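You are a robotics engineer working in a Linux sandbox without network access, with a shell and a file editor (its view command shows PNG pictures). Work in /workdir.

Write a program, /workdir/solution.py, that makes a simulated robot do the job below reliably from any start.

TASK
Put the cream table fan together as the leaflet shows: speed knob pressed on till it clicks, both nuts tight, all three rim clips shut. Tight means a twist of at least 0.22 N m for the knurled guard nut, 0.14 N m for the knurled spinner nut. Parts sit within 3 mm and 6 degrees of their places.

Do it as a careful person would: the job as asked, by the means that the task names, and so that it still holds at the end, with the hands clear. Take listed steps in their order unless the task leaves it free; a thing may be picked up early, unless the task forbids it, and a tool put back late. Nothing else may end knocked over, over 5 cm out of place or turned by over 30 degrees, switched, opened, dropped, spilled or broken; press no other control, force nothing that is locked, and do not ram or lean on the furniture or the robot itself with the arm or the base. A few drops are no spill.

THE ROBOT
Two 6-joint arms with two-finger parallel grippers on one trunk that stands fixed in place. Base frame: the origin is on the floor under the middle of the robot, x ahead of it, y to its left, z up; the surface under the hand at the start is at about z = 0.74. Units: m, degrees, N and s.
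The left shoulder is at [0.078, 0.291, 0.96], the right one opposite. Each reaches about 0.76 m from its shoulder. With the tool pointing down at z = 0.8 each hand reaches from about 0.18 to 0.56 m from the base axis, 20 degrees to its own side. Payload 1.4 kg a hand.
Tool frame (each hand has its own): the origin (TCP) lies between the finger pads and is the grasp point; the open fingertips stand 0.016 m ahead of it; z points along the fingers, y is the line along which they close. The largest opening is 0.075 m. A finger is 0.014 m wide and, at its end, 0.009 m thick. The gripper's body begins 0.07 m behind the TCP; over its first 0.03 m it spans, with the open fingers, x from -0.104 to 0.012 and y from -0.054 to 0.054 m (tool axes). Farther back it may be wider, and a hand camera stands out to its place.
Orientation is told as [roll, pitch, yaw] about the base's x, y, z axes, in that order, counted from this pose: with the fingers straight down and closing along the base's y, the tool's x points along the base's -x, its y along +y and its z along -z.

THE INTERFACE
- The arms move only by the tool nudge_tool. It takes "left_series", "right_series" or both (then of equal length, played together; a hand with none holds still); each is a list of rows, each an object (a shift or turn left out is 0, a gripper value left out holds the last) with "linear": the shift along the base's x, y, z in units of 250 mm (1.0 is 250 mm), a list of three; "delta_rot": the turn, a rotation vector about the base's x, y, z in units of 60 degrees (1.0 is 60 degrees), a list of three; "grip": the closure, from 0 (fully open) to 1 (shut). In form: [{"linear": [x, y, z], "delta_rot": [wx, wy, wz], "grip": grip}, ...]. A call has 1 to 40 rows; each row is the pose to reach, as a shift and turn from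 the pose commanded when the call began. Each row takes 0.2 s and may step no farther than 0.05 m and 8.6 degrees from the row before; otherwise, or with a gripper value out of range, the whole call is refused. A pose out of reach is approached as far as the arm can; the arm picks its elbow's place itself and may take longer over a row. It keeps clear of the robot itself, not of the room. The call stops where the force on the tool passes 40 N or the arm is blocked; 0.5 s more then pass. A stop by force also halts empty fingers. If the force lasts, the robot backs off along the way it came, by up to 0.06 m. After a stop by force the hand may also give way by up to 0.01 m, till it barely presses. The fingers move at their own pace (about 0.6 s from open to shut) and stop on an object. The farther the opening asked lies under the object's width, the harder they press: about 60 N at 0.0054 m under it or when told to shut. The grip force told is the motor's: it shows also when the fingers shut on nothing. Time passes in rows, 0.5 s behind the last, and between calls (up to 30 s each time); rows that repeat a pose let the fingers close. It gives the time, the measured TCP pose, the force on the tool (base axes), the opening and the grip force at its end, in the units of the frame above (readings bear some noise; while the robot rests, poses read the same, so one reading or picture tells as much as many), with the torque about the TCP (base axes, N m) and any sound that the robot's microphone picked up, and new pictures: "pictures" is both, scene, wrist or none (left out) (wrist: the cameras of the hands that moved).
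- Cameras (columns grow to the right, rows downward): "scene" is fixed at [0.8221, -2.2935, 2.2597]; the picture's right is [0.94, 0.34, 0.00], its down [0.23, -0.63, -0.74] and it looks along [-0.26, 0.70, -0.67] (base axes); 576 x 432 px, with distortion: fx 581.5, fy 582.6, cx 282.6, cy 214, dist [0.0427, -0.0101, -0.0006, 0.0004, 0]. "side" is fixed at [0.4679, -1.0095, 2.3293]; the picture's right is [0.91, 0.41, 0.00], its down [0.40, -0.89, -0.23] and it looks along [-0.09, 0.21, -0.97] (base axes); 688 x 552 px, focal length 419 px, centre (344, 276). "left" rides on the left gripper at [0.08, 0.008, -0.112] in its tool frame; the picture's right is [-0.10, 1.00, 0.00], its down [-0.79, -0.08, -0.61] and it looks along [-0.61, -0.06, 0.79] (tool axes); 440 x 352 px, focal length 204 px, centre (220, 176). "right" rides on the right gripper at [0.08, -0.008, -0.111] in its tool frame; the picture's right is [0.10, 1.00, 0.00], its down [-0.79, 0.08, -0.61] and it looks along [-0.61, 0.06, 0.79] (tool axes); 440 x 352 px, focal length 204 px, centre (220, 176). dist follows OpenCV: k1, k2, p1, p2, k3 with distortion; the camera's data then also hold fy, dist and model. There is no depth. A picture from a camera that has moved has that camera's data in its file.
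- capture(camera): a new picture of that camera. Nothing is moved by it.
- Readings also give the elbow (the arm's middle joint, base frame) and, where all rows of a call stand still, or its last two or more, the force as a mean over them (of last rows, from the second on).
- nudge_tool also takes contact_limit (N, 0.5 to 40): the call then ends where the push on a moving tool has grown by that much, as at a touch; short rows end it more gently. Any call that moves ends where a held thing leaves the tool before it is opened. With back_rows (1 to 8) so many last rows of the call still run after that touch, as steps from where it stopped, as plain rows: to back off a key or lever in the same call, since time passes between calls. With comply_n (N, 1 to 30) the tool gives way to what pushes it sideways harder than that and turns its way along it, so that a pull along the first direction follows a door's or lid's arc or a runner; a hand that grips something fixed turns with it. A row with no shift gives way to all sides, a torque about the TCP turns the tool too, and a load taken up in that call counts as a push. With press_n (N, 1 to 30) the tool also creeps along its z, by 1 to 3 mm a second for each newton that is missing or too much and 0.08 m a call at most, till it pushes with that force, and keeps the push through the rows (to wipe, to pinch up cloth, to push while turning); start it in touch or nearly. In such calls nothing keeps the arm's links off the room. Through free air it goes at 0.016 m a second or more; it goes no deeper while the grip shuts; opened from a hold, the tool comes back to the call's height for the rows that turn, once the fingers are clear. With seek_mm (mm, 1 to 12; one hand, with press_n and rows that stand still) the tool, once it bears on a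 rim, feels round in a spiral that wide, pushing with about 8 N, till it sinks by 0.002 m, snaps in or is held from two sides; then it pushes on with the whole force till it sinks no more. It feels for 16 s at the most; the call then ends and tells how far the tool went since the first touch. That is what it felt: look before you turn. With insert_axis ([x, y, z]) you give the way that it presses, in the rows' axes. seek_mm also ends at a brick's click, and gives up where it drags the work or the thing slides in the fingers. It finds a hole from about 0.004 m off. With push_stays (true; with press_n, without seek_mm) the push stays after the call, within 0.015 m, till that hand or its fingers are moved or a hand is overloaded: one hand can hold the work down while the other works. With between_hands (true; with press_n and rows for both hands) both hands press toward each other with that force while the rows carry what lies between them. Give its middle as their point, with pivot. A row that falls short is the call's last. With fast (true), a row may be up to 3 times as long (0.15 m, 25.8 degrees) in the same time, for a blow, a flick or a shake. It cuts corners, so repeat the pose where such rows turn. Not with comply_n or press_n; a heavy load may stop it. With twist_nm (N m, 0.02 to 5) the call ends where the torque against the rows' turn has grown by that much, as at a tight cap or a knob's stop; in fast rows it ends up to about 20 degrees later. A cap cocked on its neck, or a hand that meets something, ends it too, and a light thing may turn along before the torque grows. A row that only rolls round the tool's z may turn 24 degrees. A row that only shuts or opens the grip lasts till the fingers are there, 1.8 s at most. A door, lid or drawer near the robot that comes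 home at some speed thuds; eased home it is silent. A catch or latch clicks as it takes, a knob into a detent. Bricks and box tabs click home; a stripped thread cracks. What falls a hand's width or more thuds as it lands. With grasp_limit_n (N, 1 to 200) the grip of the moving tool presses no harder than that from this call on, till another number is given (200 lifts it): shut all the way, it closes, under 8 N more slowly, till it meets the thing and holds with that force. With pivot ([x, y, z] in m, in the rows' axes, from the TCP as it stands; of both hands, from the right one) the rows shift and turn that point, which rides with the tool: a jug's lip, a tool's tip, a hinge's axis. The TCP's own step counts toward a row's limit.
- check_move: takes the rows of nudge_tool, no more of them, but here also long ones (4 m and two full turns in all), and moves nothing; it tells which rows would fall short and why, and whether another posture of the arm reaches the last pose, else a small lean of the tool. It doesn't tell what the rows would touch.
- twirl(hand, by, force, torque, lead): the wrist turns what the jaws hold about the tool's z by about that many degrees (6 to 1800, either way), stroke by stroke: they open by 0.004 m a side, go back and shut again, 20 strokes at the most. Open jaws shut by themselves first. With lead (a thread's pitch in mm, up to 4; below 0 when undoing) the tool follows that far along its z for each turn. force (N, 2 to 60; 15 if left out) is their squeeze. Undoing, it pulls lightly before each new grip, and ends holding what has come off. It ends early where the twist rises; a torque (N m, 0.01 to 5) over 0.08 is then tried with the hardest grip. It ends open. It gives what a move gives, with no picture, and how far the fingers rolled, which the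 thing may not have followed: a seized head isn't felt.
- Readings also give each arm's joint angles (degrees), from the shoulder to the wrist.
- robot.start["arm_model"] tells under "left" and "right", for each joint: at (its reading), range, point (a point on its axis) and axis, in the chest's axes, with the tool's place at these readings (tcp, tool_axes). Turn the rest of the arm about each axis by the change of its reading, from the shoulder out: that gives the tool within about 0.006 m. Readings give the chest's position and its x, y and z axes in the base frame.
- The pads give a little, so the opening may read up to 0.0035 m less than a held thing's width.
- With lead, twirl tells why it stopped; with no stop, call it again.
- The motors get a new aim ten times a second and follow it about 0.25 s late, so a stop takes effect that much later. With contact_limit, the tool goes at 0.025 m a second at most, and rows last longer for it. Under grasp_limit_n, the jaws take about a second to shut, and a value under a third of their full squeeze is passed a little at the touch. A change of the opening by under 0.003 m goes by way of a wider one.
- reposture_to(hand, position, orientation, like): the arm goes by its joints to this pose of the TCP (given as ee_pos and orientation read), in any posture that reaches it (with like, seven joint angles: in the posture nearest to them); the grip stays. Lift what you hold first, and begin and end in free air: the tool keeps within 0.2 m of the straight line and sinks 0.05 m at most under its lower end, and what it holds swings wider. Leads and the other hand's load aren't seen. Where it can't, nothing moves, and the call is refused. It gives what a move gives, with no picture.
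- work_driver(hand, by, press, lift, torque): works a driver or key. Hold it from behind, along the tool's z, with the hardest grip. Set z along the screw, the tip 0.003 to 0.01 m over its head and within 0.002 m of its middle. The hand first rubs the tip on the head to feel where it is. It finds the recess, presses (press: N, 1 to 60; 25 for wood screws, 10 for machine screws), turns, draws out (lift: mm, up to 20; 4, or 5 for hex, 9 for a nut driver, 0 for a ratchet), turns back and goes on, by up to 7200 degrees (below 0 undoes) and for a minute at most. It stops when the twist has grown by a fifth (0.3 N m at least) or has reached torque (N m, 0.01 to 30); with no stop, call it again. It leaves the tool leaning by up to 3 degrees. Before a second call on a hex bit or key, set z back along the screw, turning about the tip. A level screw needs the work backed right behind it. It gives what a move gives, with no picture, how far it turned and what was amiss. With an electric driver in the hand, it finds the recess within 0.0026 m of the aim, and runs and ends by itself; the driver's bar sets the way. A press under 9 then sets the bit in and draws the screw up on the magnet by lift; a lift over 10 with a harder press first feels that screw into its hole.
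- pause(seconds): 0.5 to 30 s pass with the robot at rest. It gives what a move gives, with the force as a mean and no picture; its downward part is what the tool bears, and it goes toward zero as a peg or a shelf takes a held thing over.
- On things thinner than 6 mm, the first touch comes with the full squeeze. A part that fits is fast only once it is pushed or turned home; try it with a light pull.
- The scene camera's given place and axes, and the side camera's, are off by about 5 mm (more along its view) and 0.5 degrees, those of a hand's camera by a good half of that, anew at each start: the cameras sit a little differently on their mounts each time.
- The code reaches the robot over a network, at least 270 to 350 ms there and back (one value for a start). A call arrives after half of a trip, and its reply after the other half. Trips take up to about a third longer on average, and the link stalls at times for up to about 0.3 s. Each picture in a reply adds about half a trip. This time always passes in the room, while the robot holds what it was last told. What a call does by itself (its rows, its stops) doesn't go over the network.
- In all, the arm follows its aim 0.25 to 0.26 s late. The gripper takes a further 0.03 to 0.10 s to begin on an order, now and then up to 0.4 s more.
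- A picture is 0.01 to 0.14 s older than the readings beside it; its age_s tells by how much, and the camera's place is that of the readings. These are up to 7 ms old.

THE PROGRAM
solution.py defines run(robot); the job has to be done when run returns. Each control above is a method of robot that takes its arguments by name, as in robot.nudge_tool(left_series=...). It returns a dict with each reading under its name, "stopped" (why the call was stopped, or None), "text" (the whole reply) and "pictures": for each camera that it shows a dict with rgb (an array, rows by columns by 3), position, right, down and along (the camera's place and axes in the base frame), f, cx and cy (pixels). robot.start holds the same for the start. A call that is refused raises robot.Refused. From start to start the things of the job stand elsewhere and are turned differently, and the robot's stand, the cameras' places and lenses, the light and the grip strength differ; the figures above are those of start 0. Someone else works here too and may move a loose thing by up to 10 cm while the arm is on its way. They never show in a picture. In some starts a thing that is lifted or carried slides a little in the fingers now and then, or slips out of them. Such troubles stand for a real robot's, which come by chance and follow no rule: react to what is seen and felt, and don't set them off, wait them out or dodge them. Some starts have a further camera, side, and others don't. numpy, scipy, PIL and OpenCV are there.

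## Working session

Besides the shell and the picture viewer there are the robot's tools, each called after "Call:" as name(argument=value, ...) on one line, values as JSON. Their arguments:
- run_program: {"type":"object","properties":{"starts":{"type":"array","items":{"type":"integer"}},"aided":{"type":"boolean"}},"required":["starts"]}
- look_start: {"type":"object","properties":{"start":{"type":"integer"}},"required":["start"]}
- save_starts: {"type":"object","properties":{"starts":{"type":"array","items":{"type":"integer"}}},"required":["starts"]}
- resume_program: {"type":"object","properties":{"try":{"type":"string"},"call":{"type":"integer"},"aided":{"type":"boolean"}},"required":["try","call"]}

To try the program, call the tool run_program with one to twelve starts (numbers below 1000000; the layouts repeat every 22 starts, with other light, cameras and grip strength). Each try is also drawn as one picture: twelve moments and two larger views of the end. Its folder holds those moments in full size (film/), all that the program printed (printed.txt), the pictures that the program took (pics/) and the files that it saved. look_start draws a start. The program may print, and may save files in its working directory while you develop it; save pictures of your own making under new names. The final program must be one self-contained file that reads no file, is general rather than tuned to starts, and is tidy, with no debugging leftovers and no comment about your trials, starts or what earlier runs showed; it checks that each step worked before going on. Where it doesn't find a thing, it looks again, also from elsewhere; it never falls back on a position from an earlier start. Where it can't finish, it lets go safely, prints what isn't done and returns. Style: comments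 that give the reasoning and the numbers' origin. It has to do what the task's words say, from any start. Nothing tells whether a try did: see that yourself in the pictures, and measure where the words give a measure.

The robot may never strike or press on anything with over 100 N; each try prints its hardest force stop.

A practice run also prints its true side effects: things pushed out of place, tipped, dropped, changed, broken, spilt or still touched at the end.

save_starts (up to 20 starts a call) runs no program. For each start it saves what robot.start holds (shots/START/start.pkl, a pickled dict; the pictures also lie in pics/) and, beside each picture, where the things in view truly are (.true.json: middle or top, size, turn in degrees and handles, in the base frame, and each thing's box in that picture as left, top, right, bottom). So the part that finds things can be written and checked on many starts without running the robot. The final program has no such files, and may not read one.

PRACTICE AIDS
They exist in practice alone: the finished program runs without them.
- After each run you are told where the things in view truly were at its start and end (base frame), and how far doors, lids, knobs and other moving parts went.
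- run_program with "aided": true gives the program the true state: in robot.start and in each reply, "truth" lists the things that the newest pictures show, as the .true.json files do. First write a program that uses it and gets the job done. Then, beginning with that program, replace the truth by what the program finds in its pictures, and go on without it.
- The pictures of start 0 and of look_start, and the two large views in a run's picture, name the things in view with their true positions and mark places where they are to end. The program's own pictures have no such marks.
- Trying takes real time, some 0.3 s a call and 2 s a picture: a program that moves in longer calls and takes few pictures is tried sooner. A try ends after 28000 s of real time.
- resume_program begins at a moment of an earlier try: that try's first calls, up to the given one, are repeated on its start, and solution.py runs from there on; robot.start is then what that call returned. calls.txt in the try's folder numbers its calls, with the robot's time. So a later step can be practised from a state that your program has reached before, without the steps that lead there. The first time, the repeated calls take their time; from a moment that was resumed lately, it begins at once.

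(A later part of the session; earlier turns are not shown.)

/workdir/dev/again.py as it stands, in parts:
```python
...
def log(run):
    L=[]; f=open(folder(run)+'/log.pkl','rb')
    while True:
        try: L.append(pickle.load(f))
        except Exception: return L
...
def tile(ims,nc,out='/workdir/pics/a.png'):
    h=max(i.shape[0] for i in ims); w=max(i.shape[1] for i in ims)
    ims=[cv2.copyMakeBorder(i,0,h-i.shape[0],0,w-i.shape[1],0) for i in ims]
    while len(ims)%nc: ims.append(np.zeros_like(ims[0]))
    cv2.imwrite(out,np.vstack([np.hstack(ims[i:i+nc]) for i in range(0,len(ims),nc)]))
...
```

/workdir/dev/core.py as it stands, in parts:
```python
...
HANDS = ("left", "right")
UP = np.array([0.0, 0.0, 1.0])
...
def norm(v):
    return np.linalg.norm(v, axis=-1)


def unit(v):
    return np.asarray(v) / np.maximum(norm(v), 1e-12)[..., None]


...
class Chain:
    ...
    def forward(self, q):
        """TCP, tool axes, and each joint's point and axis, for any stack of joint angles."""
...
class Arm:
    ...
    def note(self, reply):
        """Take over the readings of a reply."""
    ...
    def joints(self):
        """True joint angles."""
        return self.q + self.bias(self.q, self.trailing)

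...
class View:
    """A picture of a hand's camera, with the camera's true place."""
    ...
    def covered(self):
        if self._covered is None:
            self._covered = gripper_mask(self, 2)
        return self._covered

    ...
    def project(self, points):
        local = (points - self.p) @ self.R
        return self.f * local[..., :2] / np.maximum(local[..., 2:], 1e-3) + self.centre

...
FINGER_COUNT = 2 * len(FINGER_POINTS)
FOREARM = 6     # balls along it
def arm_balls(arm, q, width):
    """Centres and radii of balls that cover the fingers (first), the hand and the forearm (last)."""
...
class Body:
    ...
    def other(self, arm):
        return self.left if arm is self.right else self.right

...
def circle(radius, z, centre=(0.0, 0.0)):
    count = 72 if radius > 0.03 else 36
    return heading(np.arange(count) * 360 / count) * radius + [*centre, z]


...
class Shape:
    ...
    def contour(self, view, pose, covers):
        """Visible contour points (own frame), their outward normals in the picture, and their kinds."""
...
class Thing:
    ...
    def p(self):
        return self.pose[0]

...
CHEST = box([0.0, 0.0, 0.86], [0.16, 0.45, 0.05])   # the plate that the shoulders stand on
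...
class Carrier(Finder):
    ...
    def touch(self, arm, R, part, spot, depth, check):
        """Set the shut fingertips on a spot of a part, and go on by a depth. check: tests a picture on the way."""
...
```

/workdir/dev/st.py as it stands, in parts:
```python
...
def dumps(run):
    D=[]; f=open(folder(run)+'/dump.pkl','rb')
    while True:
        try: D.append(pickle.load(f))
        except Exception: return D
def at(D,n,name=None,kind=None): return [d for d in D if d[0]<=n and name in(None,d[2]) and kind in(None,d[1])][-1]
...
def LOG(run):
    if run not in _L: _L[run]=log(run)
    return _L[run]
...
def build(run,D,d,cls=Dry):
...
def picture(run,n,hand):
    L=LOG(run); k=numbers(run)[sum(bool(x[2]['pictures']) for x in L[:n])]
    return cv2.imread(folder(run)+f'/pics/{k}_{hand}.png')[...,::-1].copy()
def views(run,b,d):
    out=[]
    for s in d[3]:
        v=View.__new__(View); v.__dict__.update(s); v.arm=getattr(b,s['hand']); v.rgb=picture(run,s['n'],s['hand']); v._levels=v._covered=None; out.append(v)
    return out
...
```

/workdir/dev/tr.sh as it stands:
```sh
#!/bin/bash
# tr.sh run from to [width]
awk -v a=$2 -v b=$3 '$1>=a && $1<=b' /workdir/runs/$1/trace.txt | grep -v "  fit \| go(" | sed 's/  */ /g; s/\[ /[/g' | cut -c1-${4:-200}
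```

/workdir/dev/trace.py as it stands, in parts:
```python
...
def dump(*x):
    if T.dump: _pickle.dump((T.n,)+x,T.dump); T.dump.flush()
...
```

```bash
cd /workdir; export OMP_NUM_THREADS=1 OPENBLAS_NUM_THREADS=1; grep -c "leant\|leans\|touch.*something" runs/03[0-8]*/trace.txt | grep -v ":0"; cat > dev/ov.py <<'E'
"ov.py ncol scale radius run:call:name ...: the pictures of a fit with the guess (red) and the result (green)"
import sys; sys.path.insert(0,'/workdir/dev')
from st import *
ims=[]; sc=float(sys.argv[2]); r=int(sys.argv[3])
for a in sys.argv[4:]:
    run,n,name=a.split(':'); D=dumps(run); d=at(D,int(n),name,'fit'); b=build(run,D,d,Fitter); V=views(run,b,d)
    guess,doubt,reaches,covers,axes=d[4]; shape=next((t.shape for t in b.things if t.name==name),b.head); print(a,d[0],'support %.2f'%d[5][1])
    for v in V:
        c=v.project(guess[0]).round().astype(int); x0,y0=c-r
        im=cv2.warpAffine(np.ascontiguousarray(v.rgb[...,::-1]),np.array([[sc,0,-x0*sc],[0,sc,-y0*sc]],float),(int(2*r*sc),int(2*r*sc)),flags=cv2.INTER_CUBIC)
        for pose,col in ((guess,(0,0,255)),(d[5][0],(0,255,0))):
            loc,nn,k=shape.contour(v,pose,list(covers)+v.others)
            for u in v.project(pose[0]+loc@pose[1].T)[::2]: cv2.circle(im,tuple(((u-[x0,y0])*sc).round().astype(int)),1,col,-1)
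        ims.append(im)
tile(ims,int(sys.argv[1]))
E
python3 dev/ov.py 2 4 60 "038_start167:75:speed knob" "038_start131:160:guard nut" "038_start167:443:spinner nut"; dev/tr.sh 038_start167 415 443 190 | grep -v "settle\|confirm("
```

```text
runs/038_start164/trace.txt:1
runs/038_start167/trace.txt:5
runs/038_start170/trace.txt:1
038_start167:75:speed knob 75 support 0.36
038_start131:160:guard nut 160 support 0.33
038_start167:443:spinner nut 443 support 0.73
 418 1048 track_fan((v,v)) -> None [522. -128.5 740.9] y-33.9 t0.0 err[-0.3 0.4 0.9] y0.2 tt0 
 418 1048 refit(propeller,(v,v),(0.001,0.001,0.002,2,2,3),(6,4,3,2,1.5)) -> True [521.8 -128.5 908. ] y-14.7 t0.3 err[-2.8 -3.7 -1. ] y0.4 tt0 | on fan [-0.2 -0.1 167.1] true [-0.5 4.7 169. 
 418 1048 seated(propeller,[0. 0. 0.169],(v,v),0) -> True 
 418 1048 fit_spinner()
 418 1048 stroke_ease(spinner nut,[0. 0. 0.195]) -> (100,{}) 
 418 1048 fetch(spinner nut,{},None)
 418 1048 pick(spinner nut,Plan(1.34 right row9 way6 turn40))
 420 1055 grip(right,0.0542,30) -> {} w54.0 F0.1 
 425 1063 refit(spinner nut,(v),(0.004,0.004,0.001,0,0,3),(8,6,4,3,2,1.5)) -> True [575.2 122.2 739.8] y-0.0 t0.0 err[3.2 0. -0.2] tt0 
 428 1067 refit(spinner nut,(v),(0.002,0.002,0.001,0,0,3),(8,6,4,3,2,1.5)) -> True [573.2 123.4 739. ] y-0.0 t0.0 err[1.2 1.3 -1. ] tt0 
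 430 1073 grip(right,0) -> {} w29.4 F50.0 
 433 1076 track_load(right,(v)) -> None [559.9 100.9 775.6] y-0.7 t8.1 err[-11. -17.2 4.7] tt1 
 433 1076 = -> Plan(1.34 right row9 way6 turn40) 
 433 1076 start_nut(right,([0. 0. 0.195],.),0.2025,100,0.02)
 433 1076 bring(right,([0. 0. 0.195],.),0.02,0.012)
 437 1089 watch(left,[0.522 -0.128 0.947],f) -> True 
 439 1089 track_fan((v,v)) -> None [522. -128.3 740.6] y-33.9 t0.0 err[-0.3 0.6 0.6] y0.2 tt0 
 439 1089 track_load(right,(v,v)) -> None [530.4 -109.2 948.3] y5.9 t3.9 err[-1.2 -0.4 -1.7] tt7 | on fan [-3.8 20.6 207.6] true [-3.6 21.8 210. ] y-111 
 441 1096 align(right,([0. 0. 0.195],.),0.012,True)
 443 1096 track_fan((v,v)) -> None [521.8 -128.2 740.2] y-34.0 t0.0 err[-0.6 0.7 0.2] y0.1 tt0 
 443 1096 track_load(right,(v,v)) -> None [521.9 -128. 947. ] y6.2 t0.2 err[0.3 1.7 -1. ] tt11 | on fan [-0. 0.2 206.7] true [-0.2 -1.2 208. ] y-111 
 443 1096 = -> True 
```

View /workdir/pics/a.png

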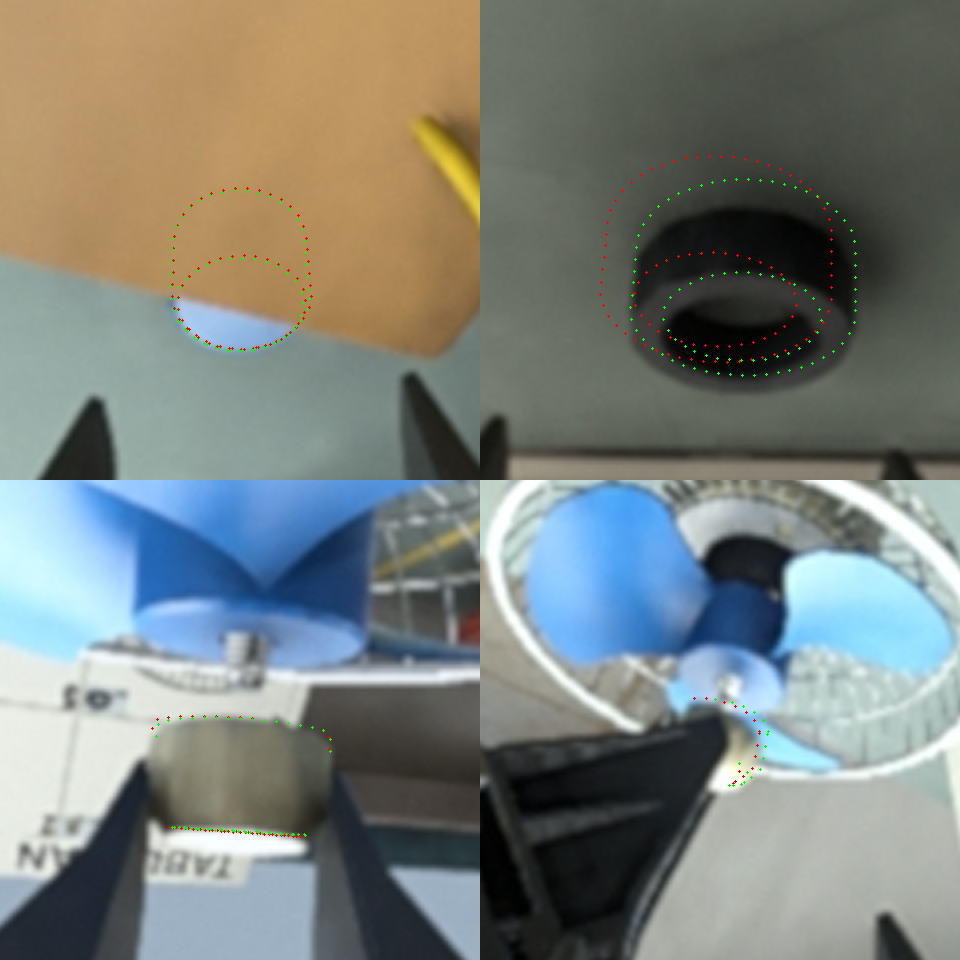

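```bash
cd /workdir; export OMP_NUM_THREADS=1 OPENBLAS_NUM_THREADS=1; grep -h -B3 "leant" runs/038_start164/trace.txt runs/038_start170/trace.txt | cut -c1-200; grep "^ 433 \|^ 439 " runs/038_start167/trace.txt | cut -c1-150; python3 dev/ov.py 2 2.5 100 "038_start167:433:spinner nut" "038_start167:428:spinner nut"; python3 - <<'E'
import sys; sys.path.insert(0,'/workdir/dev')
from st import *
L=LOG('038_start167')
for n in range(429,434):
    name,kw,r=L[n]; h='right'; pics=r.get('pictures') or {}
    print(n,name,[ (k,len(v)) for k,v in kw.items() if 'series' in k],r.get('clock'),r.get(h+'_ee_pos'),r.get(h+'_orientation'),r.get(h+'_joint angles'),r.get(h+'_wrist_force'),{c:(np.round(p['position'],4).tolist(),p.get('age_s')) for c,p in pics.items()})
E
```

```text
 345   880   drag(Drag(2.08 left [56.  0.] [-77.9  45.    0. ]))
 345   880     touch(left,.,propeller,[0.056 0.    0.011],0.007,f)
 346   887       grip(left,0,30) -> {} w0.6 F0.2 
 349   896       !! left None | the left forearm leant on something, up to 4 N F [-2.6, 1.0, 1.0] T [-0.01, -0.02, -0.03]
--
 330   853       confirm(propeller,(v)) -> None [689.8 -35.6 739.1] y11.9 t0.0 err[-1.7 -0.  -0.9] y-0.2 tt0 
 332   859       settle(left,[0.647 0.012 0.771],.) -> 0.0004568  
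 334   864     lean_on(left,4) -> {} p[649.2  10.5 761.9] F[0.5, -0.1, 4.4] 
 335   867     !! left None | the left forearm leant on something, up to 5 N F [0.4, 0.0, 3.7] T [-0.03, -0.07, -0.02]
 433  1076         fit spinner nut 1 s0.55 [ 0.4 -0.4  0. ] [ 0.5 -1.   0. ]
 433  1076         fit spinner nut 1 s0.66 [ -7.3 -20.9   5.2] [-5.4  2.4  0. ]
 433  1076         fit spinner nut 1 s0.67 [-13.8 -22.8   5. ] [-6.5  2.2  0. ]
 433  1076         fit spinner nut 1 s0.69 [ -8.4 -18.6   5. ] [-6.6  2.1  0. ]
 433  1076         fit spinner nut 1 s0.63 [ -7.2 -20.6  -2. ] [-4.9  2.7  0. ]
 433  1076         fit spinner nut 1 s0.66 [-10.  -19.2   5.2] [-8.   0.3  0.1]
 433  1076         fit spinner nut 1 s0.64 [ -6.3 -19.7   5.9] [-0.1 -0.9  0. ]
 433  1076         fit spinner nut 1 s0.63 [ -7.  -21.    5.1] [-5.4  2.4  0. ]
 433  1076         fit spinner nut 1 s0.69 [ -4.5 -16.6   5.4] [-5.9  2.9  0. ]
 433  1076         fit spinner nut 1 s0.65 [ -9.7 -20.8   5.4] [-5.7  2.9  0. ]
 433  1076         fit spinner nut 1 s0.60 [ -7.3 -20.7  12.2] [-5.9  2.1  0. ]
 433  1076         fit spinner nut 1 s0.60 [ -8.2 -20.5   5.2] [-4.3  4.5 -0. ]
 433  1076         fit spinner nut 1 s0.65 [-11.8 -19.6   4.2] [-12.   6.   0.]
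 433  1076         fit spinner nut 1 s0.65 [ -7.7 -21.1   5.2] [-5.5  2.5  0. ]
 433  1076       track_load(right,(v)) -> None [559.9 100.9 775.6] y-0.7 t8.1 err[-11.  -17.2   4.7] tt1 
 433  1076   = -> Plan(1.34 right row9 way6 turn40)  
 433  1076   start_nut(right,([0.    0.    0.195],.),0.2025,100,0.02)
 433  1076     bring(right,([0.    0.    0.195],.),0.02,0.012)
 439  1089         fit head 2 s0.74 [ 0.1 -0.7  0.8] [ 0. -0. -0.]
 439  1089         fit head 1 s0.73 [-0.1  0.9 -0.2] [-0. -0.  0.]
 439  1089         fit head 1 s0.78 [-0.1 -0.4  0.7] [ 0.1 -0.1  0. ]
 439  1089         fit head 2 s0.76 [-0.  0. -0.] [-0. -0.  0.]
 439  1089       track_fan((v,v)) -> None [ 522.  -128.3  740.6] y-33.9 t0.0 err[-0.3  0.6  0.6] y0.2 tt0 
 439  1089         fit spinner nut 2 s0.60 [0.5 1.1 0.1] [-1.   0.2  0. ]
 439  1089         fit spinner nut 2 s0.69 [ 9.6 19.2 -4.5] [-2.8  1.9 -0. ]
 439  1089         fit spinner nut 2 s0.59 [ 2.6  5.4 -3.9] [-4.6  2.7 -0. ]
 439  1089         fit spinner nut 2 s0.59 [-0.4  1.9 -1.6] [-7.7  6.7 -0. ]
 439  1089         fit spinner nut 2 s0.55 [-0.2  0.4 -0.2] [ 2.1  1.  -0. ]
 439  1089         fit spinner nut 2 s0.66 [ 3.8  6.8 -3.6] [-4.8 -0.2 -0. ]
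 439  1089         fit spinner nut 2 s0.66 [ 0.2  2.3 -3.2] [-2.3  2.7 -0. ]
 439  1089         fit spinner nut 2 s0.65 [ 3.3  7.1 -3.7] [-3.9  2.  -0. ]
 439  1089         fit spinner nut 2 s0.63 [ 2.   6.4 -1.6] [-8.8  5.5 -0.1]
 439  1089         fit spinner nut 2 s0.71 [ 7.4 20.  -4.4] [-2.8  2.1 -0. ]
 439  1089       track_load(right,(v,v)) -> None [ 530.4 -109.2  948.3] y5.9 t3.9 err[-1.2 -0.4 -1.7] tt7 | on fan [ -3.8  20.6 207.6] true [ -3.6  21
038_start167:433:spinner nut 433 support 0.65
038_start167:428:spinner nut 428 support 0.65
429 nudge_tool [('right_series', 12)] 1070.9 [0.5737, 0.125, 0.7678] [-0.9, -47.1, 61.0] [36.5, 80.0, 0.0, 32.9, 22.4, 73.2, -17.1] [-2.1, -1.0, 0.2] {}
430 nudge_tool [('right_series', 2)] 1072.8 [0.576, 0.1262, 0.7684] [-1.3, -47.7, 61.4] [36.5, 80.4, 0.0, 32.3, 22.0, 73.1, -17.2] [3.0, 1.7, 0.4] {}
431 nudge_tool [('right_series', 5)] 1074.7 [0.5713, 0.1235, 0.8003] [-1.0, -46.5, 61.0] [36.7, 76.6, 0.0, 32.0, 27.3, 73.6, -17.2] [2.1, 1.5, 0.1] {}
432 nudge_tool [('right_series', 1)] 1075.7 [0.5713, 0.1235, 0.8001] [-1.0, -46.5, 60.9] [36.7, 76.6, 0.0, 32.0, 27.3, 73.6, -17.2] [0.9, 1.1, 0.1] {}
433 capture [] None None None None None {'right': ([0.5112, 0.0018, 0.8193], 0.099)}
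```

View /workdir/pics/a.png

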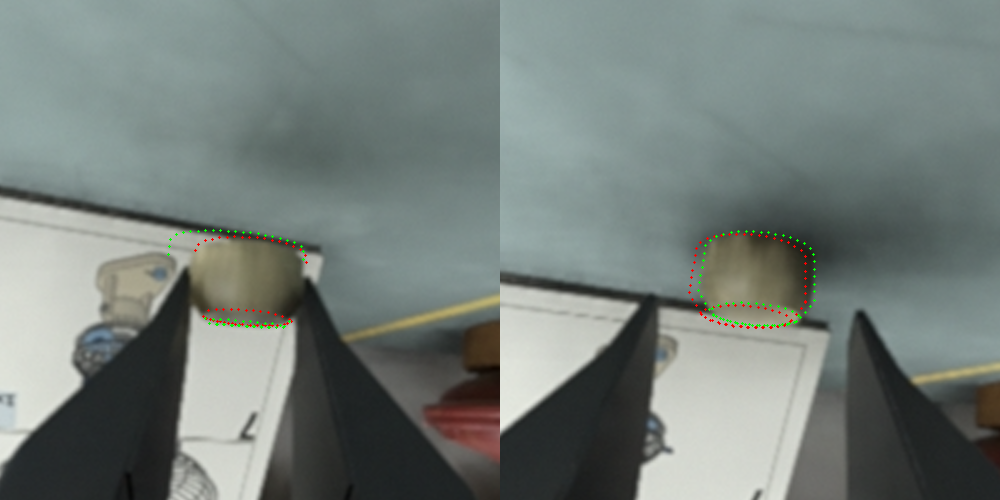

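```bash
cd /workdir; export OMP_NUM_THREADS=1 OPENBLAS_NUM_THREADS=1; grep -l "leant" runs/0*/trace.txt runs/0*/printed.txt 2>/dev/null; cat > dev/fore.py <<'E'
"fore.py run:hand:from:to: modelled clearance of the forearm balls"
import sys; sys.path.insert(0,'/workdir/dev')
from st import *
for a in sys.argv[1:]:
    run,hand,n0,n1=a.split(':'); D=dumps(run); L=LOG(run); print(a)
    for n in range(int(n0),int(n1)+1):
        name,kw,r=L[n]
        if name=='capture': continue
        b=build(run,D,at(D,n),Fitter); 
        for x in b.arms: x.note(r)
        arm=getattr(b,hand); C,rad=arm_balls(arm,arm.joints(),arm.width); k=slice(-FOREARM-1,None)
        obs={t.name:t.distance for t in b.things if not t.holder}; obs['clutter']=b.clutter; obs['chest']=CHEST
        best=sorted(((d(C[k])-rad[k]).min(),nm,(d(C[k])-rad[k]).argmin()) for nm,d in obs.items())[:2]
        hb=min(((d(C[FINGER_COUNT:-FOREARM-1])-rad[FINGER_COUNT:-FOREARM-1]).min(),nm) for nm,d in obs.items())
        print(n,[(round(g*1000),nm,int(i)) for g,nm,i in best],'hand',round(hb[0]*1000),hb[1],'balls',(C[k][[0,1,-1]]*1000).round().tolist(),'LEANT' if 'leant' in r['text'] else '')
E
python3 dev/fore.py 038_start164:left:347:353 038_start170:left:329:337 038_start167:right:503:523 038_start167:right:424:432
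```

```text
runs/038_start164/trace.txt
runs/038_start167/trace.txt
runs/038_start170/trace.txt
038_start164:left:347:353
347 [(167, 'fan', 0), (186, 'rear guard', 0)] hand 93 rear guard balls [[386.0, -65.0, 1151.0], [336.0, -10.0, 1191.0], [167.0, 177.0, 1179.0]] 
348 [(36, 'rear guard', 0), (77, 'fan', 4)] hand 36 rear guard balls [[555.0, 64.0, 959.0], [480.0, 101.0, 960.0], [284.0, 193.0, 1090.0]] 
349 [(15, 'rear guard', 1), (71, 'fan', 1)] hand 34 rear guard balls [[588.0, 39.0, 928.0], [513.0, 76.0, 929.0], [305.0, 178.0, 1028.0]] LEANT
350 [(15, 'rear guard', 1), (71, 'fan', 1)] hand 34 rear guard balls [[588.0, 39.0, 928.0], [513.0, 76.0, 929.0], [305.0, 178.0, 1028.0]] 
352 [(15, 'rear guard', 1), (67, 'fan', 1)] hand 38 rear guard balls [[590.0, 38.0, 916.0], [515.0, 75.0, 917.0], [308.0, 177.0, 1018.0]] 
353 [(8, 'rear guard', 1), (58, 'fan', 1)] hand 27 propeller balls [[586.0, 30.0, 900.0], [512.0, 69.0, 902.0], [308.0, 173.0, 1008.0]] 
038_start170:left:329:337
329 [(66, 'rear guard', 1), (79, 'fan', 5)] hand 41 spinner nut balls [[626.0, 108.0, 954.0], [549.0, 134.0, 975.0], [317.0, 212.0, 1038.0]] 
331 [(60, 'rear guard', 1), (77, 'fan', 5)] hand 30 spinner nut balls [[629.0, 108.0, 938.0], [552.0, 133.0, 959.0], [321.0, 211.0, 1026.0]] 
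332 [(58, 'rear guard', 1), (76, 'fan', 5)] hand 25 spinner nut balls [[629.0, 108.0, 930.0], [552.0, 134.0, 951.0], [322.0, 211.0, 1021.0]] 
333 [(57, 'rear guard', 1), (75, 'clutter', 0)] hand 22 spinner nut balls [[628.0, 109.0, 919.0], [551.0, 135.0, 937.0], [323.0, 211.0, 1016.0]] 
334 [(57, 'rear guard', 1), (75, 'clutter', 0)] hand 20 spinner nut balls [[628.0, 110.0, 918.0], [550.0, 136.0, 936.0], [323.0, 211.0, 1016.0]] 
335 [(14, 'rear guard', 1), (70, 'fan', 1)] hand 13 spinner nut balls [[599.0, 69.0, 919.0], [523.0, 101.0, 934.0], [310.0, 191.0, 1036.0]] LEANT
336 [(15, 'rear guard', 1), (72, 'fan', 1)] hand 14 spinner nut balls [[600.0, 69.0, 921.0], [524.0, 102.0, 937.0], [311.0, 192.0, 1035.0]] 
337 [(27, 'rear guard', 1), (80, 'guard nut', 1)] hand 27 spinner nut balls [[604.0, 71.0, 946.0], [528.0, 103.0, 963.0], [308.0, 195.0, 1045.0]] 
038_start167:right:503:523
503 [(41, 'rear guard', 1), (44, 'propeller', 1)] hand 39 front guard balls [[531.0, 46.0, 983.0], [464.0, -3.0, 995.0], [269.0, -146.0, 1065.0]] 
504 [(11, 'rear guard', 1), (14, 'propeller', 1)] hand 24 rear guard balls [[531.0, 30.0, 953.0], [464.0, -18.0, 968.0], [272.0, -151.0, 1064.0]] 
505 [(5, 'rear guard', 1), (10, 'propeller', 1)] hand 25 rear guard balls [[533.0, 30.0, 951.0], [465.0, -18.0, 961.0], [274.0, -150.0, 1060.0]] LEANT
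506 [(6, 'rear guard', 1), (12, 'propeller', 1)] hand 25 front guard balls [[537.0, 33.0, 949.0], [469.0, -14.0, 960.0], [276.0, -148.0, 1053.0]] LEANT
507 [(8, 'rear guard', 1), (14, 'propeller', 1)] hand 26 front guard balls [[536.0, 34.0, 951.0], [468.0, -14.0, 962.0], [276.0, -148.0, 1055.0]] LEANT
508 [(7, 'rear guard', 1), (14, 'propeller', 1)] hand 26 front guard balls [[536.0, 34.0, 951.0], [468.0, -14.0, 962.0], [276.0, -148.0, 1054.0]] 
509 [(20, 'propeller', 1), (23, 'rear guard', 1)] hand 13 rear guard balls [[524.0, 14.0, 975.0], [455.0, -33.0, 987.0], [264.0, -161.0, 1090.0]] 
510 [(45, 'propeller', 1), (47, 'rear guard', 1)] hand 38 rear guard balls [[523.0, 30.0, 997.0], [455.0, -18.0, 1008.0], [261.0, -156.0, 1089.0]] 
511 [(242, 'fan', 0), (253, 'propeller', 0)] hand 170 fan balls [[294.0, -385.0, 1225.0], [233.0, -364.0, 1279.0], [5.0, -285.0, 1208.0]] 
512 [(48, 'propeller', 2), (50, 'rear guard', 1)] hand 50 rear guard balls [[547.0, 52.0, 986.0], [481.0, 4.0, 1006.0], [278.0, -142.0, 1039.0]] 
513 [(39, 'propeller', 2), (40, 'rear guard', 1)] hand 43 front guard balls [[546.0, 53.0, 973.0], [480.0, 5.0, 993.0], [279.0, -141.0, 1035.0]] 
514 [(39, 'propeller', 2), (40, 'rear guard', 1)] hand 42 front guard balls [[546.0, 53.0, 973.0], [480.0, 5.0, 993.0], [279.0, -141.0, 1035.0]] 
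516 [(15, 'rear guard', 1), (16, 'propeller', 2)] hand 21 front guard balls [[546.0, 53.0, 938.0], [480.0, 5.0, 959.0], [282.0, -138.0, 1021.0]] 
517 [(15, 'rear guard', 1), (16, 'propeller', 2)] hand 21 front guard balls [[546.0, 53.0, 938.0], [480.0, 5.0, 959.0], [282.0, -138.0, 1021.0]] 
519 [(11, 'propeller', 2), (12, 'rear guard', 1)] hand 18 front guard balls [[548.0, 54.0, 931.0], [482.0, 6.0, 951.0], [284.0, -137.0, 1013.0]] 
520 [(11, 'propeller', 2), (12, 'rear guard', 1)] hand 18 front guard balls [[547.0, 53.0, 931.0], [481.0, 5.0, 951.0], [283.0, -138.0, 1016.0]] LEANT
521 [(11, 'propeller', 2), (12, 'rear guard', 1)] hand 18 front guard balls [[548.0, 54.0, 930.0], [483.0, 7.0, 951.0], [284.0, -137.0, 1011.0]] 
522 [(12, 'propeller', 2), (12, 'rear guard', 1)] hand 18 front guard balls [[548.0, 54.0, 932.0], [482.0, 6.0, 952.0], [284.0, -137.0, 1014.0]] 
523 [(11, 'propeller', 2), (13, 'rear guard', 1)] hand 19 front guard balls [[550.0, 54.0, 931.0], [484.0, 7.0, 952.0], [285.0, -137.0, 1010.0]] 
038_start167:right:424:432
424 [(39, 'propeller', 2), (45, 'rear guard', 2)] hand 43 front guard balls [[546.0, 61.0, 968.0], [483.0, 14.0, 997.0], [281.0, -136.0, 1018.0]] 
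426 [(26, 'propeller', 2), (27, 'rear guard', 2)] hand 28 front guard balls [[549.0, 62.0, 944.0], [485.0, 15.0, 972.0], [284.0, -134.0, 1003.0]] 
427 [(26, 'propeller', 2), (27, 'rear guard', 2)] hand 28 front guard balls [[549.0, 61.0, 944.0], [485.0, 14.0, 972.0], [284.0, -134.0, 1004.0]] 
429 [(18, 'propeller', 2), (19, 'rear guard', 2)] hand 23 front guard balls [[550.0, 58.0, 934.0], [486.0, 12.0, 962.0], [285.0, -135.0, 1003.0]] 
430 [(17, 'propeller', 2), (18, 'rear guard', 2)] hand 23 front guard balls [[551.0, 58.0, 934.0], [486.0, 12.0, 961.0], [285.0, -135.0, 1001.0]] 
431 [(40, 'propeller', 2), (44, 'rear guard', 2)] hand 44 front guard balls [[548.0, 59.0, 967.0], [484.0, 12.0, 996.0], [282.0, -137.0, 1018.0]] 
432 [(40, 'propeller', 2), (44, 'rear guard', 2)] hand 44 front guard balls [[548.0, 59.0, 967.0], [484.0, 12.0, 995.0], [282.0, -137.0, 1019.0]] 
```

```bash
cd /workdir; export OMP_NUM_THREADS=1 OPENBLAS_NUM_THREADS=1; cat > /tmp/f3.py <<'E'
import sys; sys.path.insert(0,'/workdir/dev')
from st import *
out=[]
for run in ['038_start167','038_start170','038_start164','038_start169']:
    D=dumps(run); L=LOG(run); b=build(run,D,D[-1],Fitter)
    for n,(name,kw,r) in enumerate(L):
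        if name!='capture':
            for x in b.arms: x.note(r)
        elif kw['camera'] in HANDS:
            arm=getattr(b,kw['camera']); o=b.other(arm); pic=dict(r['pictures'][arm.name],rgb=np.zeros((352,440,3),np.uint8)); v=View(arm,pic,o)
            P,A=o.forward(o.joints())[2:]; loc=(P[3]-v.p)@v.R; u=v.project(P[3])
            if loc[2]>0.08 and (u>30).all() and (u<[410,320]).all() and not v.covered()[int(u[1]),int(u[0])]:
                out.append((loc[2],run,n,arm.name,v,arm_balls(o,o.joints(),o.width),P,A))
out.sort(key=lambda x:x[0]); print(len(out),[round(x[0],2) for x in out[:30]])
ims=[]
for z,run,n,hand,v,(C,rad),P,A in out[:60:10]:
    im=cv2.resize(picture(run,n,hand)[...,::-1],None,fx=1.5,fy=1.5,interpolation=cv2.INTER_CUBIC)
    for c,r in zip(C[-7:],rad[-7:]):
        d=unit(c-v.p); e=unit(np.cross(d,UP)); f=np.cross(d,e); a=np.linspace(0,6.28,50)[:,None]
        if (c-v.p)@v.R[:,2]>0.06:
            for u in v.project(c+r*(np.cos(a)*e+np.sin(a)*f)): cv2.circle(im,tuple((u*1.5).astype(int)),1,(0,0,255),-1)
    for u in v.project(P[3]+np.linspace(-.06,.06,13)[:,None]*A[3]): cv2.circle(im,tuple((u*1.5).astype(int)),2,(0,255,0),-1)
    ims.append(im)
tile(ims,3)
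E
python3 /tmp/f3.py
```

```text
13 [np.float64(0.21), np.float64(0.21), np.float64(0.21), np.float64(0.21), np.float64(0.21), np.float64(0.21), np.float64(0.21), np.float64(0.23), np.float64(0.61), np.float64(0.61), np.float64(0.61), np.float64(0.61), np.float64(0.61)]
```

View /workdir/pics/a.png

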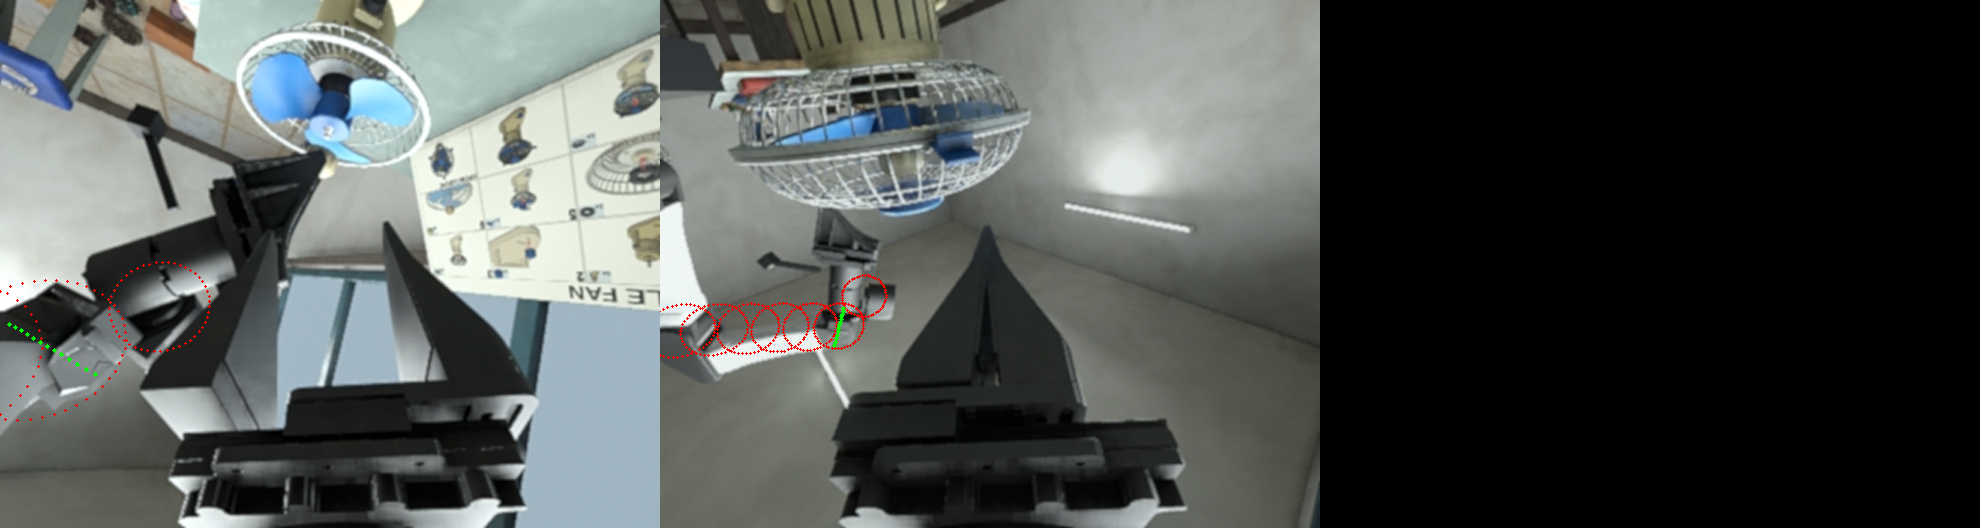

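```bash
cd /workdir; export OMP_NUM_THREADS=1 OPENBLAS_NUM_THREADS=1; cat > /tmp/f4.py <<'E'
import sys; sys.path.insert(0,'/workdir/dev')
from st import *
import st
rows=[]
for f in sorted(glob.glob('/workdir/runs/03[248]_*/dump.pkl')):
    run=f.split('/')[-2]; D=dumps(run); L=log(run); st._L={run:L}
    k=None
    for n,(name,kw,r) in enumerate(L):
        if name!='nudge_tool' or n<D[0][0]: continue
        d=at(D,n); s=d[6]['things']['rear guard']
        if s[3] is None: continue
        if k is None: b=build(run,D,d,Fitter); k=1
        arm=b.left if 'left_series' in kw else b.right; arm.note(r)
        P,A=arm.forward(arm.joints())[2:]
        rim=s[0][0]+circle(0.09,0.033)
        if norm(rim-P[3]).min()>0.2: continue
        x=unit(P[3]-P[2]); y=A[3]; z=np.cross(x,y); z*=np.sign(z[2]); 
        loc=(rim-P[3])@np.c_[x,y,z]; dist=norm(np.c_[np.maximum(loc[:,0],0),loc[:,1:]]); j=dist.argmin()
        l4=(P[4]-P[3])@np.c_[x,y,z]
        if dist[j]<0.068: rows.append((dist[j],run,n,arm.name,(loc[j]*1000).round().tolist(),(l4*1000).round().tolist(),'LEANT' if 'leant' in r['text'] else ''))
for r in sorted(rows,key=lambda r:r[1:3]): print('%.0f'%(r[0]*1000),*r[1:])
E
python3 /tmp/f4.py | head -70
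```

```text
63 032_start114 305 right [-5.0, 30.0, -55.0] [84.0, -0.0, -8.0] 
62 032_start114 306 right [-4.0, 31.0, -53.0] [84.0, -0.0, -7.0] 
66 032_start114 406 right [-3.0, 22.0, -62.0] [83.0, -0.0, -12.0] 
64 032_start114 407 right [-4.0, 22.0, -60.0] [83.0, -0.0, -13.0] 
63 032_start114 408 right [-5.0, 22.0, -59.0] [83.0, -0.0, -13.0] 
67 032_start120 340 left [14.0, -64.0, -14.0] [81.0, 0.0, 23.0] 
64 032_start120 342 left [5.0, -64.0, -2.0] [81.0, 0.0, 22.0] 
65 032_start120 343 left [4.0, -64.0, 4.0] [81.0, 0.0, 23.0] 
66 032_start120 344 left [-1.0, -65.0, 15.0] [80.0, 0.0, 25.0] 
66 032_start120 345 left [-3.0, -65.0, 15.0] [81.0, 0.0, 24.0] 
57 032_start121 141 right [-27.0, -37.0, -44.0] [84.0, 0.0, 2.0] 
53 032_start121 143 right [-28.0, -37.0, -38.0] [84.0, 0.0, 5.0] 
52 032_start121 144 right [-29.0, -38.0, -36.0] [84.0, 0.0, 4.0] 
52 032_start121 145 right [-29.0, -38.0, -36.0] [84.0, 0.0, 4.0] 
52 032_start121 146 right [-30.0, -38.0, -35.0] [84.0, 0.0, 4.0] 
61 032_start121 308 right [-9.0, 31.0, -52.0] [82.0, 0.0, -16.0] 
60 032_start121 309 right [-9.0, 31.0, -51.0] [82.0, 0.0, -16.0] 
66 032_start123 174 right [-2.0, -16.0, -64.0] [78.0, -0.0, -30.0] 
62 032_start123 175 right [-0.0, -16.0, -59.0] [79.0, -0.0, -28.0] 
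63 032_start123 176 right [0.0, -16.0, -61.0] [79.0, -0.0, -29.0] 
62 032_start123 177 right [1.0, -16.0, -60.0] [79.0, -0.0, -28.0] 
62 032_start123 393 right [-29.0, -45.0, -43.0] [83.0, -0.0, -13.0] 
62 032_start123 394 right [-32.0, -45.0, -43.0] [83.0, -0.0, -14.0] 
61 032_start123 395 right [-31.0, -45.0, -41.0] [83.0, -0.0, -13.0] 
67 032_start124 316 right [-19.0, 24.0, -63.0] [83.0, -0.0, -8.0] 
59 032_start124 318 right [-28.0, 20.0, -55.0] [84.0, -0.0, -7.0] 
58 032_start124 319 right [-21.0, 24.0, -53.0] [84.0, -0.0, -7.0] 
58 032_start124 320 right [-28.0, 20.0, -54.0] [84.0, -0.0, -6.0] 
67 032_start125 360 right [-5.0, 32.0, -59.0] [83.0, -0.0, -15.0] 
67 032_start127 328 right [-4.0, -46.0, -49.0] [82.0, -0.0, -16.0] 
65 032_start130 383 right [-41.0, 56.0, -33.0] [84.0, 0.0, 5.0] 
60 032_start130 384 right [-50.0, 54.0, -26.0] [83.0, 0.0, 8.0] 
59 032_start130 385 right [-51.0, 54.0, -24.0] [83.0, 0.0, 9.0] 
64 032_start131 404 right [-30.0, 30.0, -57.0] [83.0, -0.0, -9.0] 
67 034_start128 342 right [-26.0, 59.0, -31.0] [83.0, -0.0, -9.0] 
62 034_start128 344 right [-45.0, 56.0, -25.0] [82.0, -0.0, -16.0] 
55 034_start128 345 right [-45.0, 54.0, -9.0] [83.0, -0.0, -14.0] 
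56 034_start128 346 right [-47.0, 54.0, -11.0] [82.0, -0.0, -19.0] 
54 034_start128 347 right [-55.0, 54.0, -0.0] [83.0, -0.0, -15.0] 
54 034_start128 348 right [-53.0, 54.0, -1.0] [83.0, -0.0, -11.0] 
58 034_start134 316 left [8.0, -53.0, -22.0] [83.0, 0.0, 15.0] 
60 034_start134 317 left [7.0, -53.0, -27.0] [83.0, 0.0, 13.0] 
66 034_start134 328 right [-21.0, 33.0, -57.0] [84.0, -0.0, -3.0] 
64 034_start134 329 right [-14.0, 36.0, -54.0] [84.0, -0.0, -3.0] 
65 034_start134 330 right [-14.0, 36.0, -54.0] [84.0, -0.0, -3.0] 
62 034_start138 302 right [-5.0, 28.0, -55.0] [82.0, -0.0, -19.0] 
61 034_start138 303 right [-6.0, 28.0, -55.0] [81.0, -0.0, -20.0] 
65 034_start139 316 right [-53.0, 50.0, -41.0] [84.0, 0.0, -6.0] 
58 034_start139 317 right [-52.0, 48.0, -33.0] [84.0, 0.0, -3.0] 
53 034_start139 318 right [-56.0, 48.0, -23.0] [84.0, 0.0, -2.0] 
53 034_start139 319 right [-57.0, 48.0, -22.0] [84.0, 0.0, -3.0] 
67 034_start139 320 right [5.0, 66.0, -10.0] [78.0, 0.0, 31.0] 
68 034_start139 321 right [6.0, 66.0, -11.0] [78.0, 0.0, 31.0] 
60 034_start140 320 right [-17.0, 39.0, -45.0] [84.0, -0.0, -5.0] 
60 034_start140 321 right [-18.0, 39.0, -45.0] [84.0, -0.0, -6.0] 
67 034_start144 346 right [-6.0, 62.0, -26.0] [83.0, -0.0, 9.0] 
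64 034_start144 347 right [-17.0, 62.0, -17.0] [83.0, -0.0, 11.0] 
64 034_start144 348 right [-18.0, 62.0, -16.0] [83.0, -0.0, 10.0] 
67 034_start144 412 right [21.0, -35.0, -53.0] [83.0, -0.0, -11.0] 
67 034_start144 414 right [21.0, -35.0, -54.0] [83.0, -0.0, -10.0] 
67 034_start144 415 right [21.0, -35.0, -53.0] [83.0, -0.0, -10.0] 
57 038_start128 337 right [-23.0, 56.0, -15.0] [83.0, -0.0, 10.0] 
57 038_start128 338 right [-23.0, 56.0, -15.0] [83.0, -0.0, 10.0] 
54 038_start128 340 right [-32.0, 54.0, -4.0] [84.0, -0.0, 9.0] 
53 038_start128 341 right [-45.0, 53.0, 2.0] [84.0, -0.0, 7.0] 
53 038_start128 342 right [-43.0, 53.0, 5.0] [83.0, -0.0, 9.0] 
53 038_start128 343 right [-43.0, 53.0, 3.0] [83.0, -0.0, 10.0] 
54 038_start128 344 right [-49.0, 53.0, 14.0] [83.0, -0.0, 10.0] 
54 038_start128 345 right [-48.0, 52.0, 13.0] [83.0, -0.0, 10.0] 
66 038_start131 422 right [-36.0, 28.0, -60.0] [83.0, -0.0, -10.0] 
```

```bash
cd /workdir; export OMP_NUM_THREADS=1 OPENBLAS_NUM_THREADS=1; sed -i "s#03\[248\]_\*#038_start1[67]*#" /tmp/f4.py; python3 /tmp/f4.py | head -70; dev/tr.sh 038_start164 345 352 150;  dev/tr.sh 038_start170 326 336 150
```

```text
62 038_start164 349 left [9.0, -62.0, -1.0] [77.0, -0.0, 32.0] LEANT
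62 038_start164 350 left [9.0, -62.0, -1.0] [77.0, -0.0, 32.0] 
61 038_start164 352 left [3.0, -60.0, 10.0] [77.0, -0.0, 33.0] 
57 038_start164 353 left [-3.0, -52.0, 23.0] [77.0, -0.0, 33.0] 
56 038_start164 354 left [-2.0, -52.0, 21.0] [77.0, -0.0, 33.0] 
57 038_start164 355 left [-2.0, -52.0, 22.0] [77.0, -0.0, 34.0] 
57 038_start164 356 left [-2.0, -53.0, 22.0] [77.0, -0.0, 33.0] 
62 038_start164 357 left [-7.0, -54.0, 29.0] [76.0, -0.0, 35.0] 
62 038_start164 358 left [-7.0, -54.0, 31.0] [76.0, -0.0, 35.0] 
67 038_start165 340 right [-16.0, 51.0, -44.0] [84.0, 0.0, -1.0] 
67 038_start165 341 right [-16.0, 51.0, -44.0] [84.0, 0.0, -1.0] 
65 038_start167 208 right [-2.0, -17.0, -63.0] [78.0, -0.0, -31.0] 
61 038_start167 209 right [0.0, -17.0, -59.0] [79.0, -0.0, -29.0] 
61 038_start167 210 right [0.0, -17.0, -59.0] [79.0, -0.0, -29.0] 
60 038_start167 211 right [1.0, -17.0, -58.0] [79.0, -0.0, -28.0] 
66 038_start167 364 right [-44.0, 53.0, -38.0] [83.0, -0.0, -13.0] 
65 038_start167 365 right [-43.0, 53.0, -36.0] [83.0, -0.0, -12.0] 
65 038_start167 366 right [-43.0, 53.0, -36.0] [83.0, -0.0, -12.0] 
57 038_start167 368 right [-57.0, 52.0, -23.0] [83.0, -0.0, -14.0] 
53 038_start167 369 right [-59.0, 51.0, -15.0] [82.0, -0.0, -19.0] 
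52 038_start167 370 right [-59.0, 50.0, -12.0] [83.0, -0.0, -15.0] 
51 038_start167 371 right [-60.0, 50.0, -9.0] [81.0, -0.0, -22.0] 
52 038_start167 372 right [-56.0, 50.0, -14.0] [83.0, -0.0, -10.0] 
50 038_start167 373 right [-59.0, 50.0, -3.0] [83.0, -0.0, -11.0] 
50 038_start167 374 right [-59.0, 50.0, -3.0] [83.0, -0.0, -13.0] 
64 038_start167 429 right [-29.0, -46.0, -44.0] [83.0, -0.0, -15.0] 
63 038_start167 430 right [-30.0, -46.0, -43.0] [83.0, -0.0, -14.0] 
58 038_start167 504 right [10.0, -36.0, -44.0] [82.0, -0.0, 18.0] 
53 038_start167 505 right [14.0, -36.0, -36.0] [81.0, -0.0, 24.0] LEANT
52 038_start167 506 right [8.0, -36.0, -37.0] [81.0, -0.0, 21.0] LEANT
54 038_start167 507 right [9.0, -36.0, -39.0] [81.0, -0.0, 20.0] LEANT
54 038_start167 508 right [9.0, -36.0, -39.0] [81.0, -0.0, 21.0] 
60 038_start167 516 right [-18.0, -43.0, -42.0] [84.0, -0.0, -0.0] 
60 038_start167 517 right [-18.0, -43.0, -42.0] [84.0, -0.0, 0.0] 
56 038_start167 519 right [-22.0, -43.0, -35.0] [84.0, -0.0, 0.0] 
56 038_start167 520 right [-20.0, -43.0, -35.0] [84.0, -0.0, 1.0] LEANT
56 038_start167 521 right [-23.0, -43.0, -35.0] [84.0, -0.0, -1.0] 
56 038_start167 522 right [-21.0, -43.0, -35.0] [84.0, -0.0, 0.0] 
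56 038_start167 523 right [-24.0, -43.0, -36.0] [84.0, -0.0, -2.0] 
62 038_start167 545 right [-19.0, -45.0, -44.0] [84.0, -0.0, -1.0] 
62 038_start167 546 right [-18.0, -45.0, -44.0] [84.0, -0.0, -1.0] 
56 038_start167 548 right [-23.0, -44.0, -34.0] [84.0, -0.0, 0.0] 
56 038_start167 549 right [-22.0, -44.0, -34.0] [84.0, -0.0, -0.0] LEANT
56 038_start167 550 right [-22.0, -44.0, -34.0] [84.0, -0.0, -0.0] 
56 038_start167 551 right [-23.0, -44.0, -34.0] [84.0, -0.0, -1.0] 
55 038_start167 552 right [-23.0, -44.0, -34.0] [84.0, -0.0, -1.0] 
64 038_start168 317 left [8.0, -64.0, -5.0] [79.0, 0.0, 28.0] 
65 038_start168 318 left [8.0, -64.0, -7.0] [79.0, 0.0, 28.0] 
64 038_start169 340 right [-13.0, 22.0, -60.0] [83.0, 0.0, -13.0] 
64 038_start169 341 right [-13.0, 22.0, -60.0] [83.0, 0.0, -12.0] 
56 038_start169 343 right [-16.0, 22.0, -51.0] [83.0, 0.0, -12.0] 
55 038_start169 344 right [-16.0, 22.0, -50.0] [83.0, 0.0, -12.0] 
54 038_start169 345 right [-17.0, 22.0, -49.0] [83.0, 0.0, -12.0] 
55 038_start169 346 right [-16.0, 21.0, -50.0] [83.0, 0.0, -12.0] 
59 038_start170 335 left [5.0, -58.0, -8.0] [82.0, -0.0, 19.0] LEANT
59 038_start170 336 left [4.0, -58.0, -11.0] [82.0, -0.0, 18.0] 
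66 038_start170 350 right [-4.0, 44.0, -49.0] [84.0, -0.0, -2.0] 
66 038_start170 351 right [-5.0, 44.0, -49.0] [84.0, -0.0, -2.0] 
64 038_start174 370 right [-34.0, 58.0, -27.0] [83.0, 0.0, 15.0] 
60 038_start174 371 right [-47.0, 57.0, -19.0] [82.0, 0.0, 17.0] 
60 038_start174 372 right [-48.0, 57.0, -19.0] [82.0, 0.0, 16.0] 
 345 880 track_fan((v)) -> None [470.8 -68.3 741.5] y140.4 t0.0 err[-0.6 -1.1 1.5] y0.9 tt0 
 345 880 refit(guard nut,(v),(0.0005,0.0005,0.002,1,1,0)) -> True [470.8 -68.4 892.1] y0.0 t0.0 err[-0.8 -1.2 0.1] tt0 | on fan [-0.1 0. 150.6] true [
 345 880 measure_nut(left,guard nut,[0. 0. 0.151]) -> -7.62e-05 
 345 880 fit_propeller()
 345 880 plan_drag(f) -> Drag(2.08 left [56. 0.] [-77.9 45. 0. ]) cpu3
 345 880 drag(Drag(2.08 left [56. 0.] [-77.9 45. 0. ]))
 345 880 touch(left,.,propeller,[0.056 0. 0.011],0.007,f)
 346 887 grip(left,0,30) -> {} w0.6 F0.2 
 349 896 !! left None | the left forearm leant on something, up to 4 N F [-2.6, 1.0, 1.0] T [-0.01, -0.02, -0.03]
 351 897 refit(propeller,(v),(0.004,0.004,0.001,0,0,3),(8,6,4,3,2,1.5)) -> True [711.4 1.7 739.7] y79.1 t0.0 err[-1.8 3.1 -0.3] y-0.4 tt0 
 351 897 confirm(propeller,(v)) -> None [711.4 1.7 739.7] y79.1 t0.0 err[-1.8 3.1 -0.3] y-0.4 tt0 
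 330 853 refit(propeller,(v),(0.004,0.004,0.001,0,0,3),(8,6,4,3,2,1.5)) -> True [689.8 -35.6 739.1] y11.9 t0.0 err[-1.7 -0. -0.9] y-0.2 tt0 
 330 853 confirm(propeller,(v)) -> None [689.8 -35.6 739.1] y11.9 t0.0 err[-1.7 -0. -0.9] y-0.2 tt0 
 332 859 settle(left,[0.647 0.012 0.771],.) -> 0.0004568 
 334 864 lean_on(left,4) -> {} p[649.2 10.5 761.9] F[0.5, -0.1, 4.4] 
 335 867 !! left None | the left forearm leant on something, up to 5 N F [0.4, 0.0, 3.7] T [-0.03, -0.07, -0.02]
 336 870 lean_on(left) -> {} p[627.1 -27.7 764.4] F[-1.5, 0.2, 0.2] 
```

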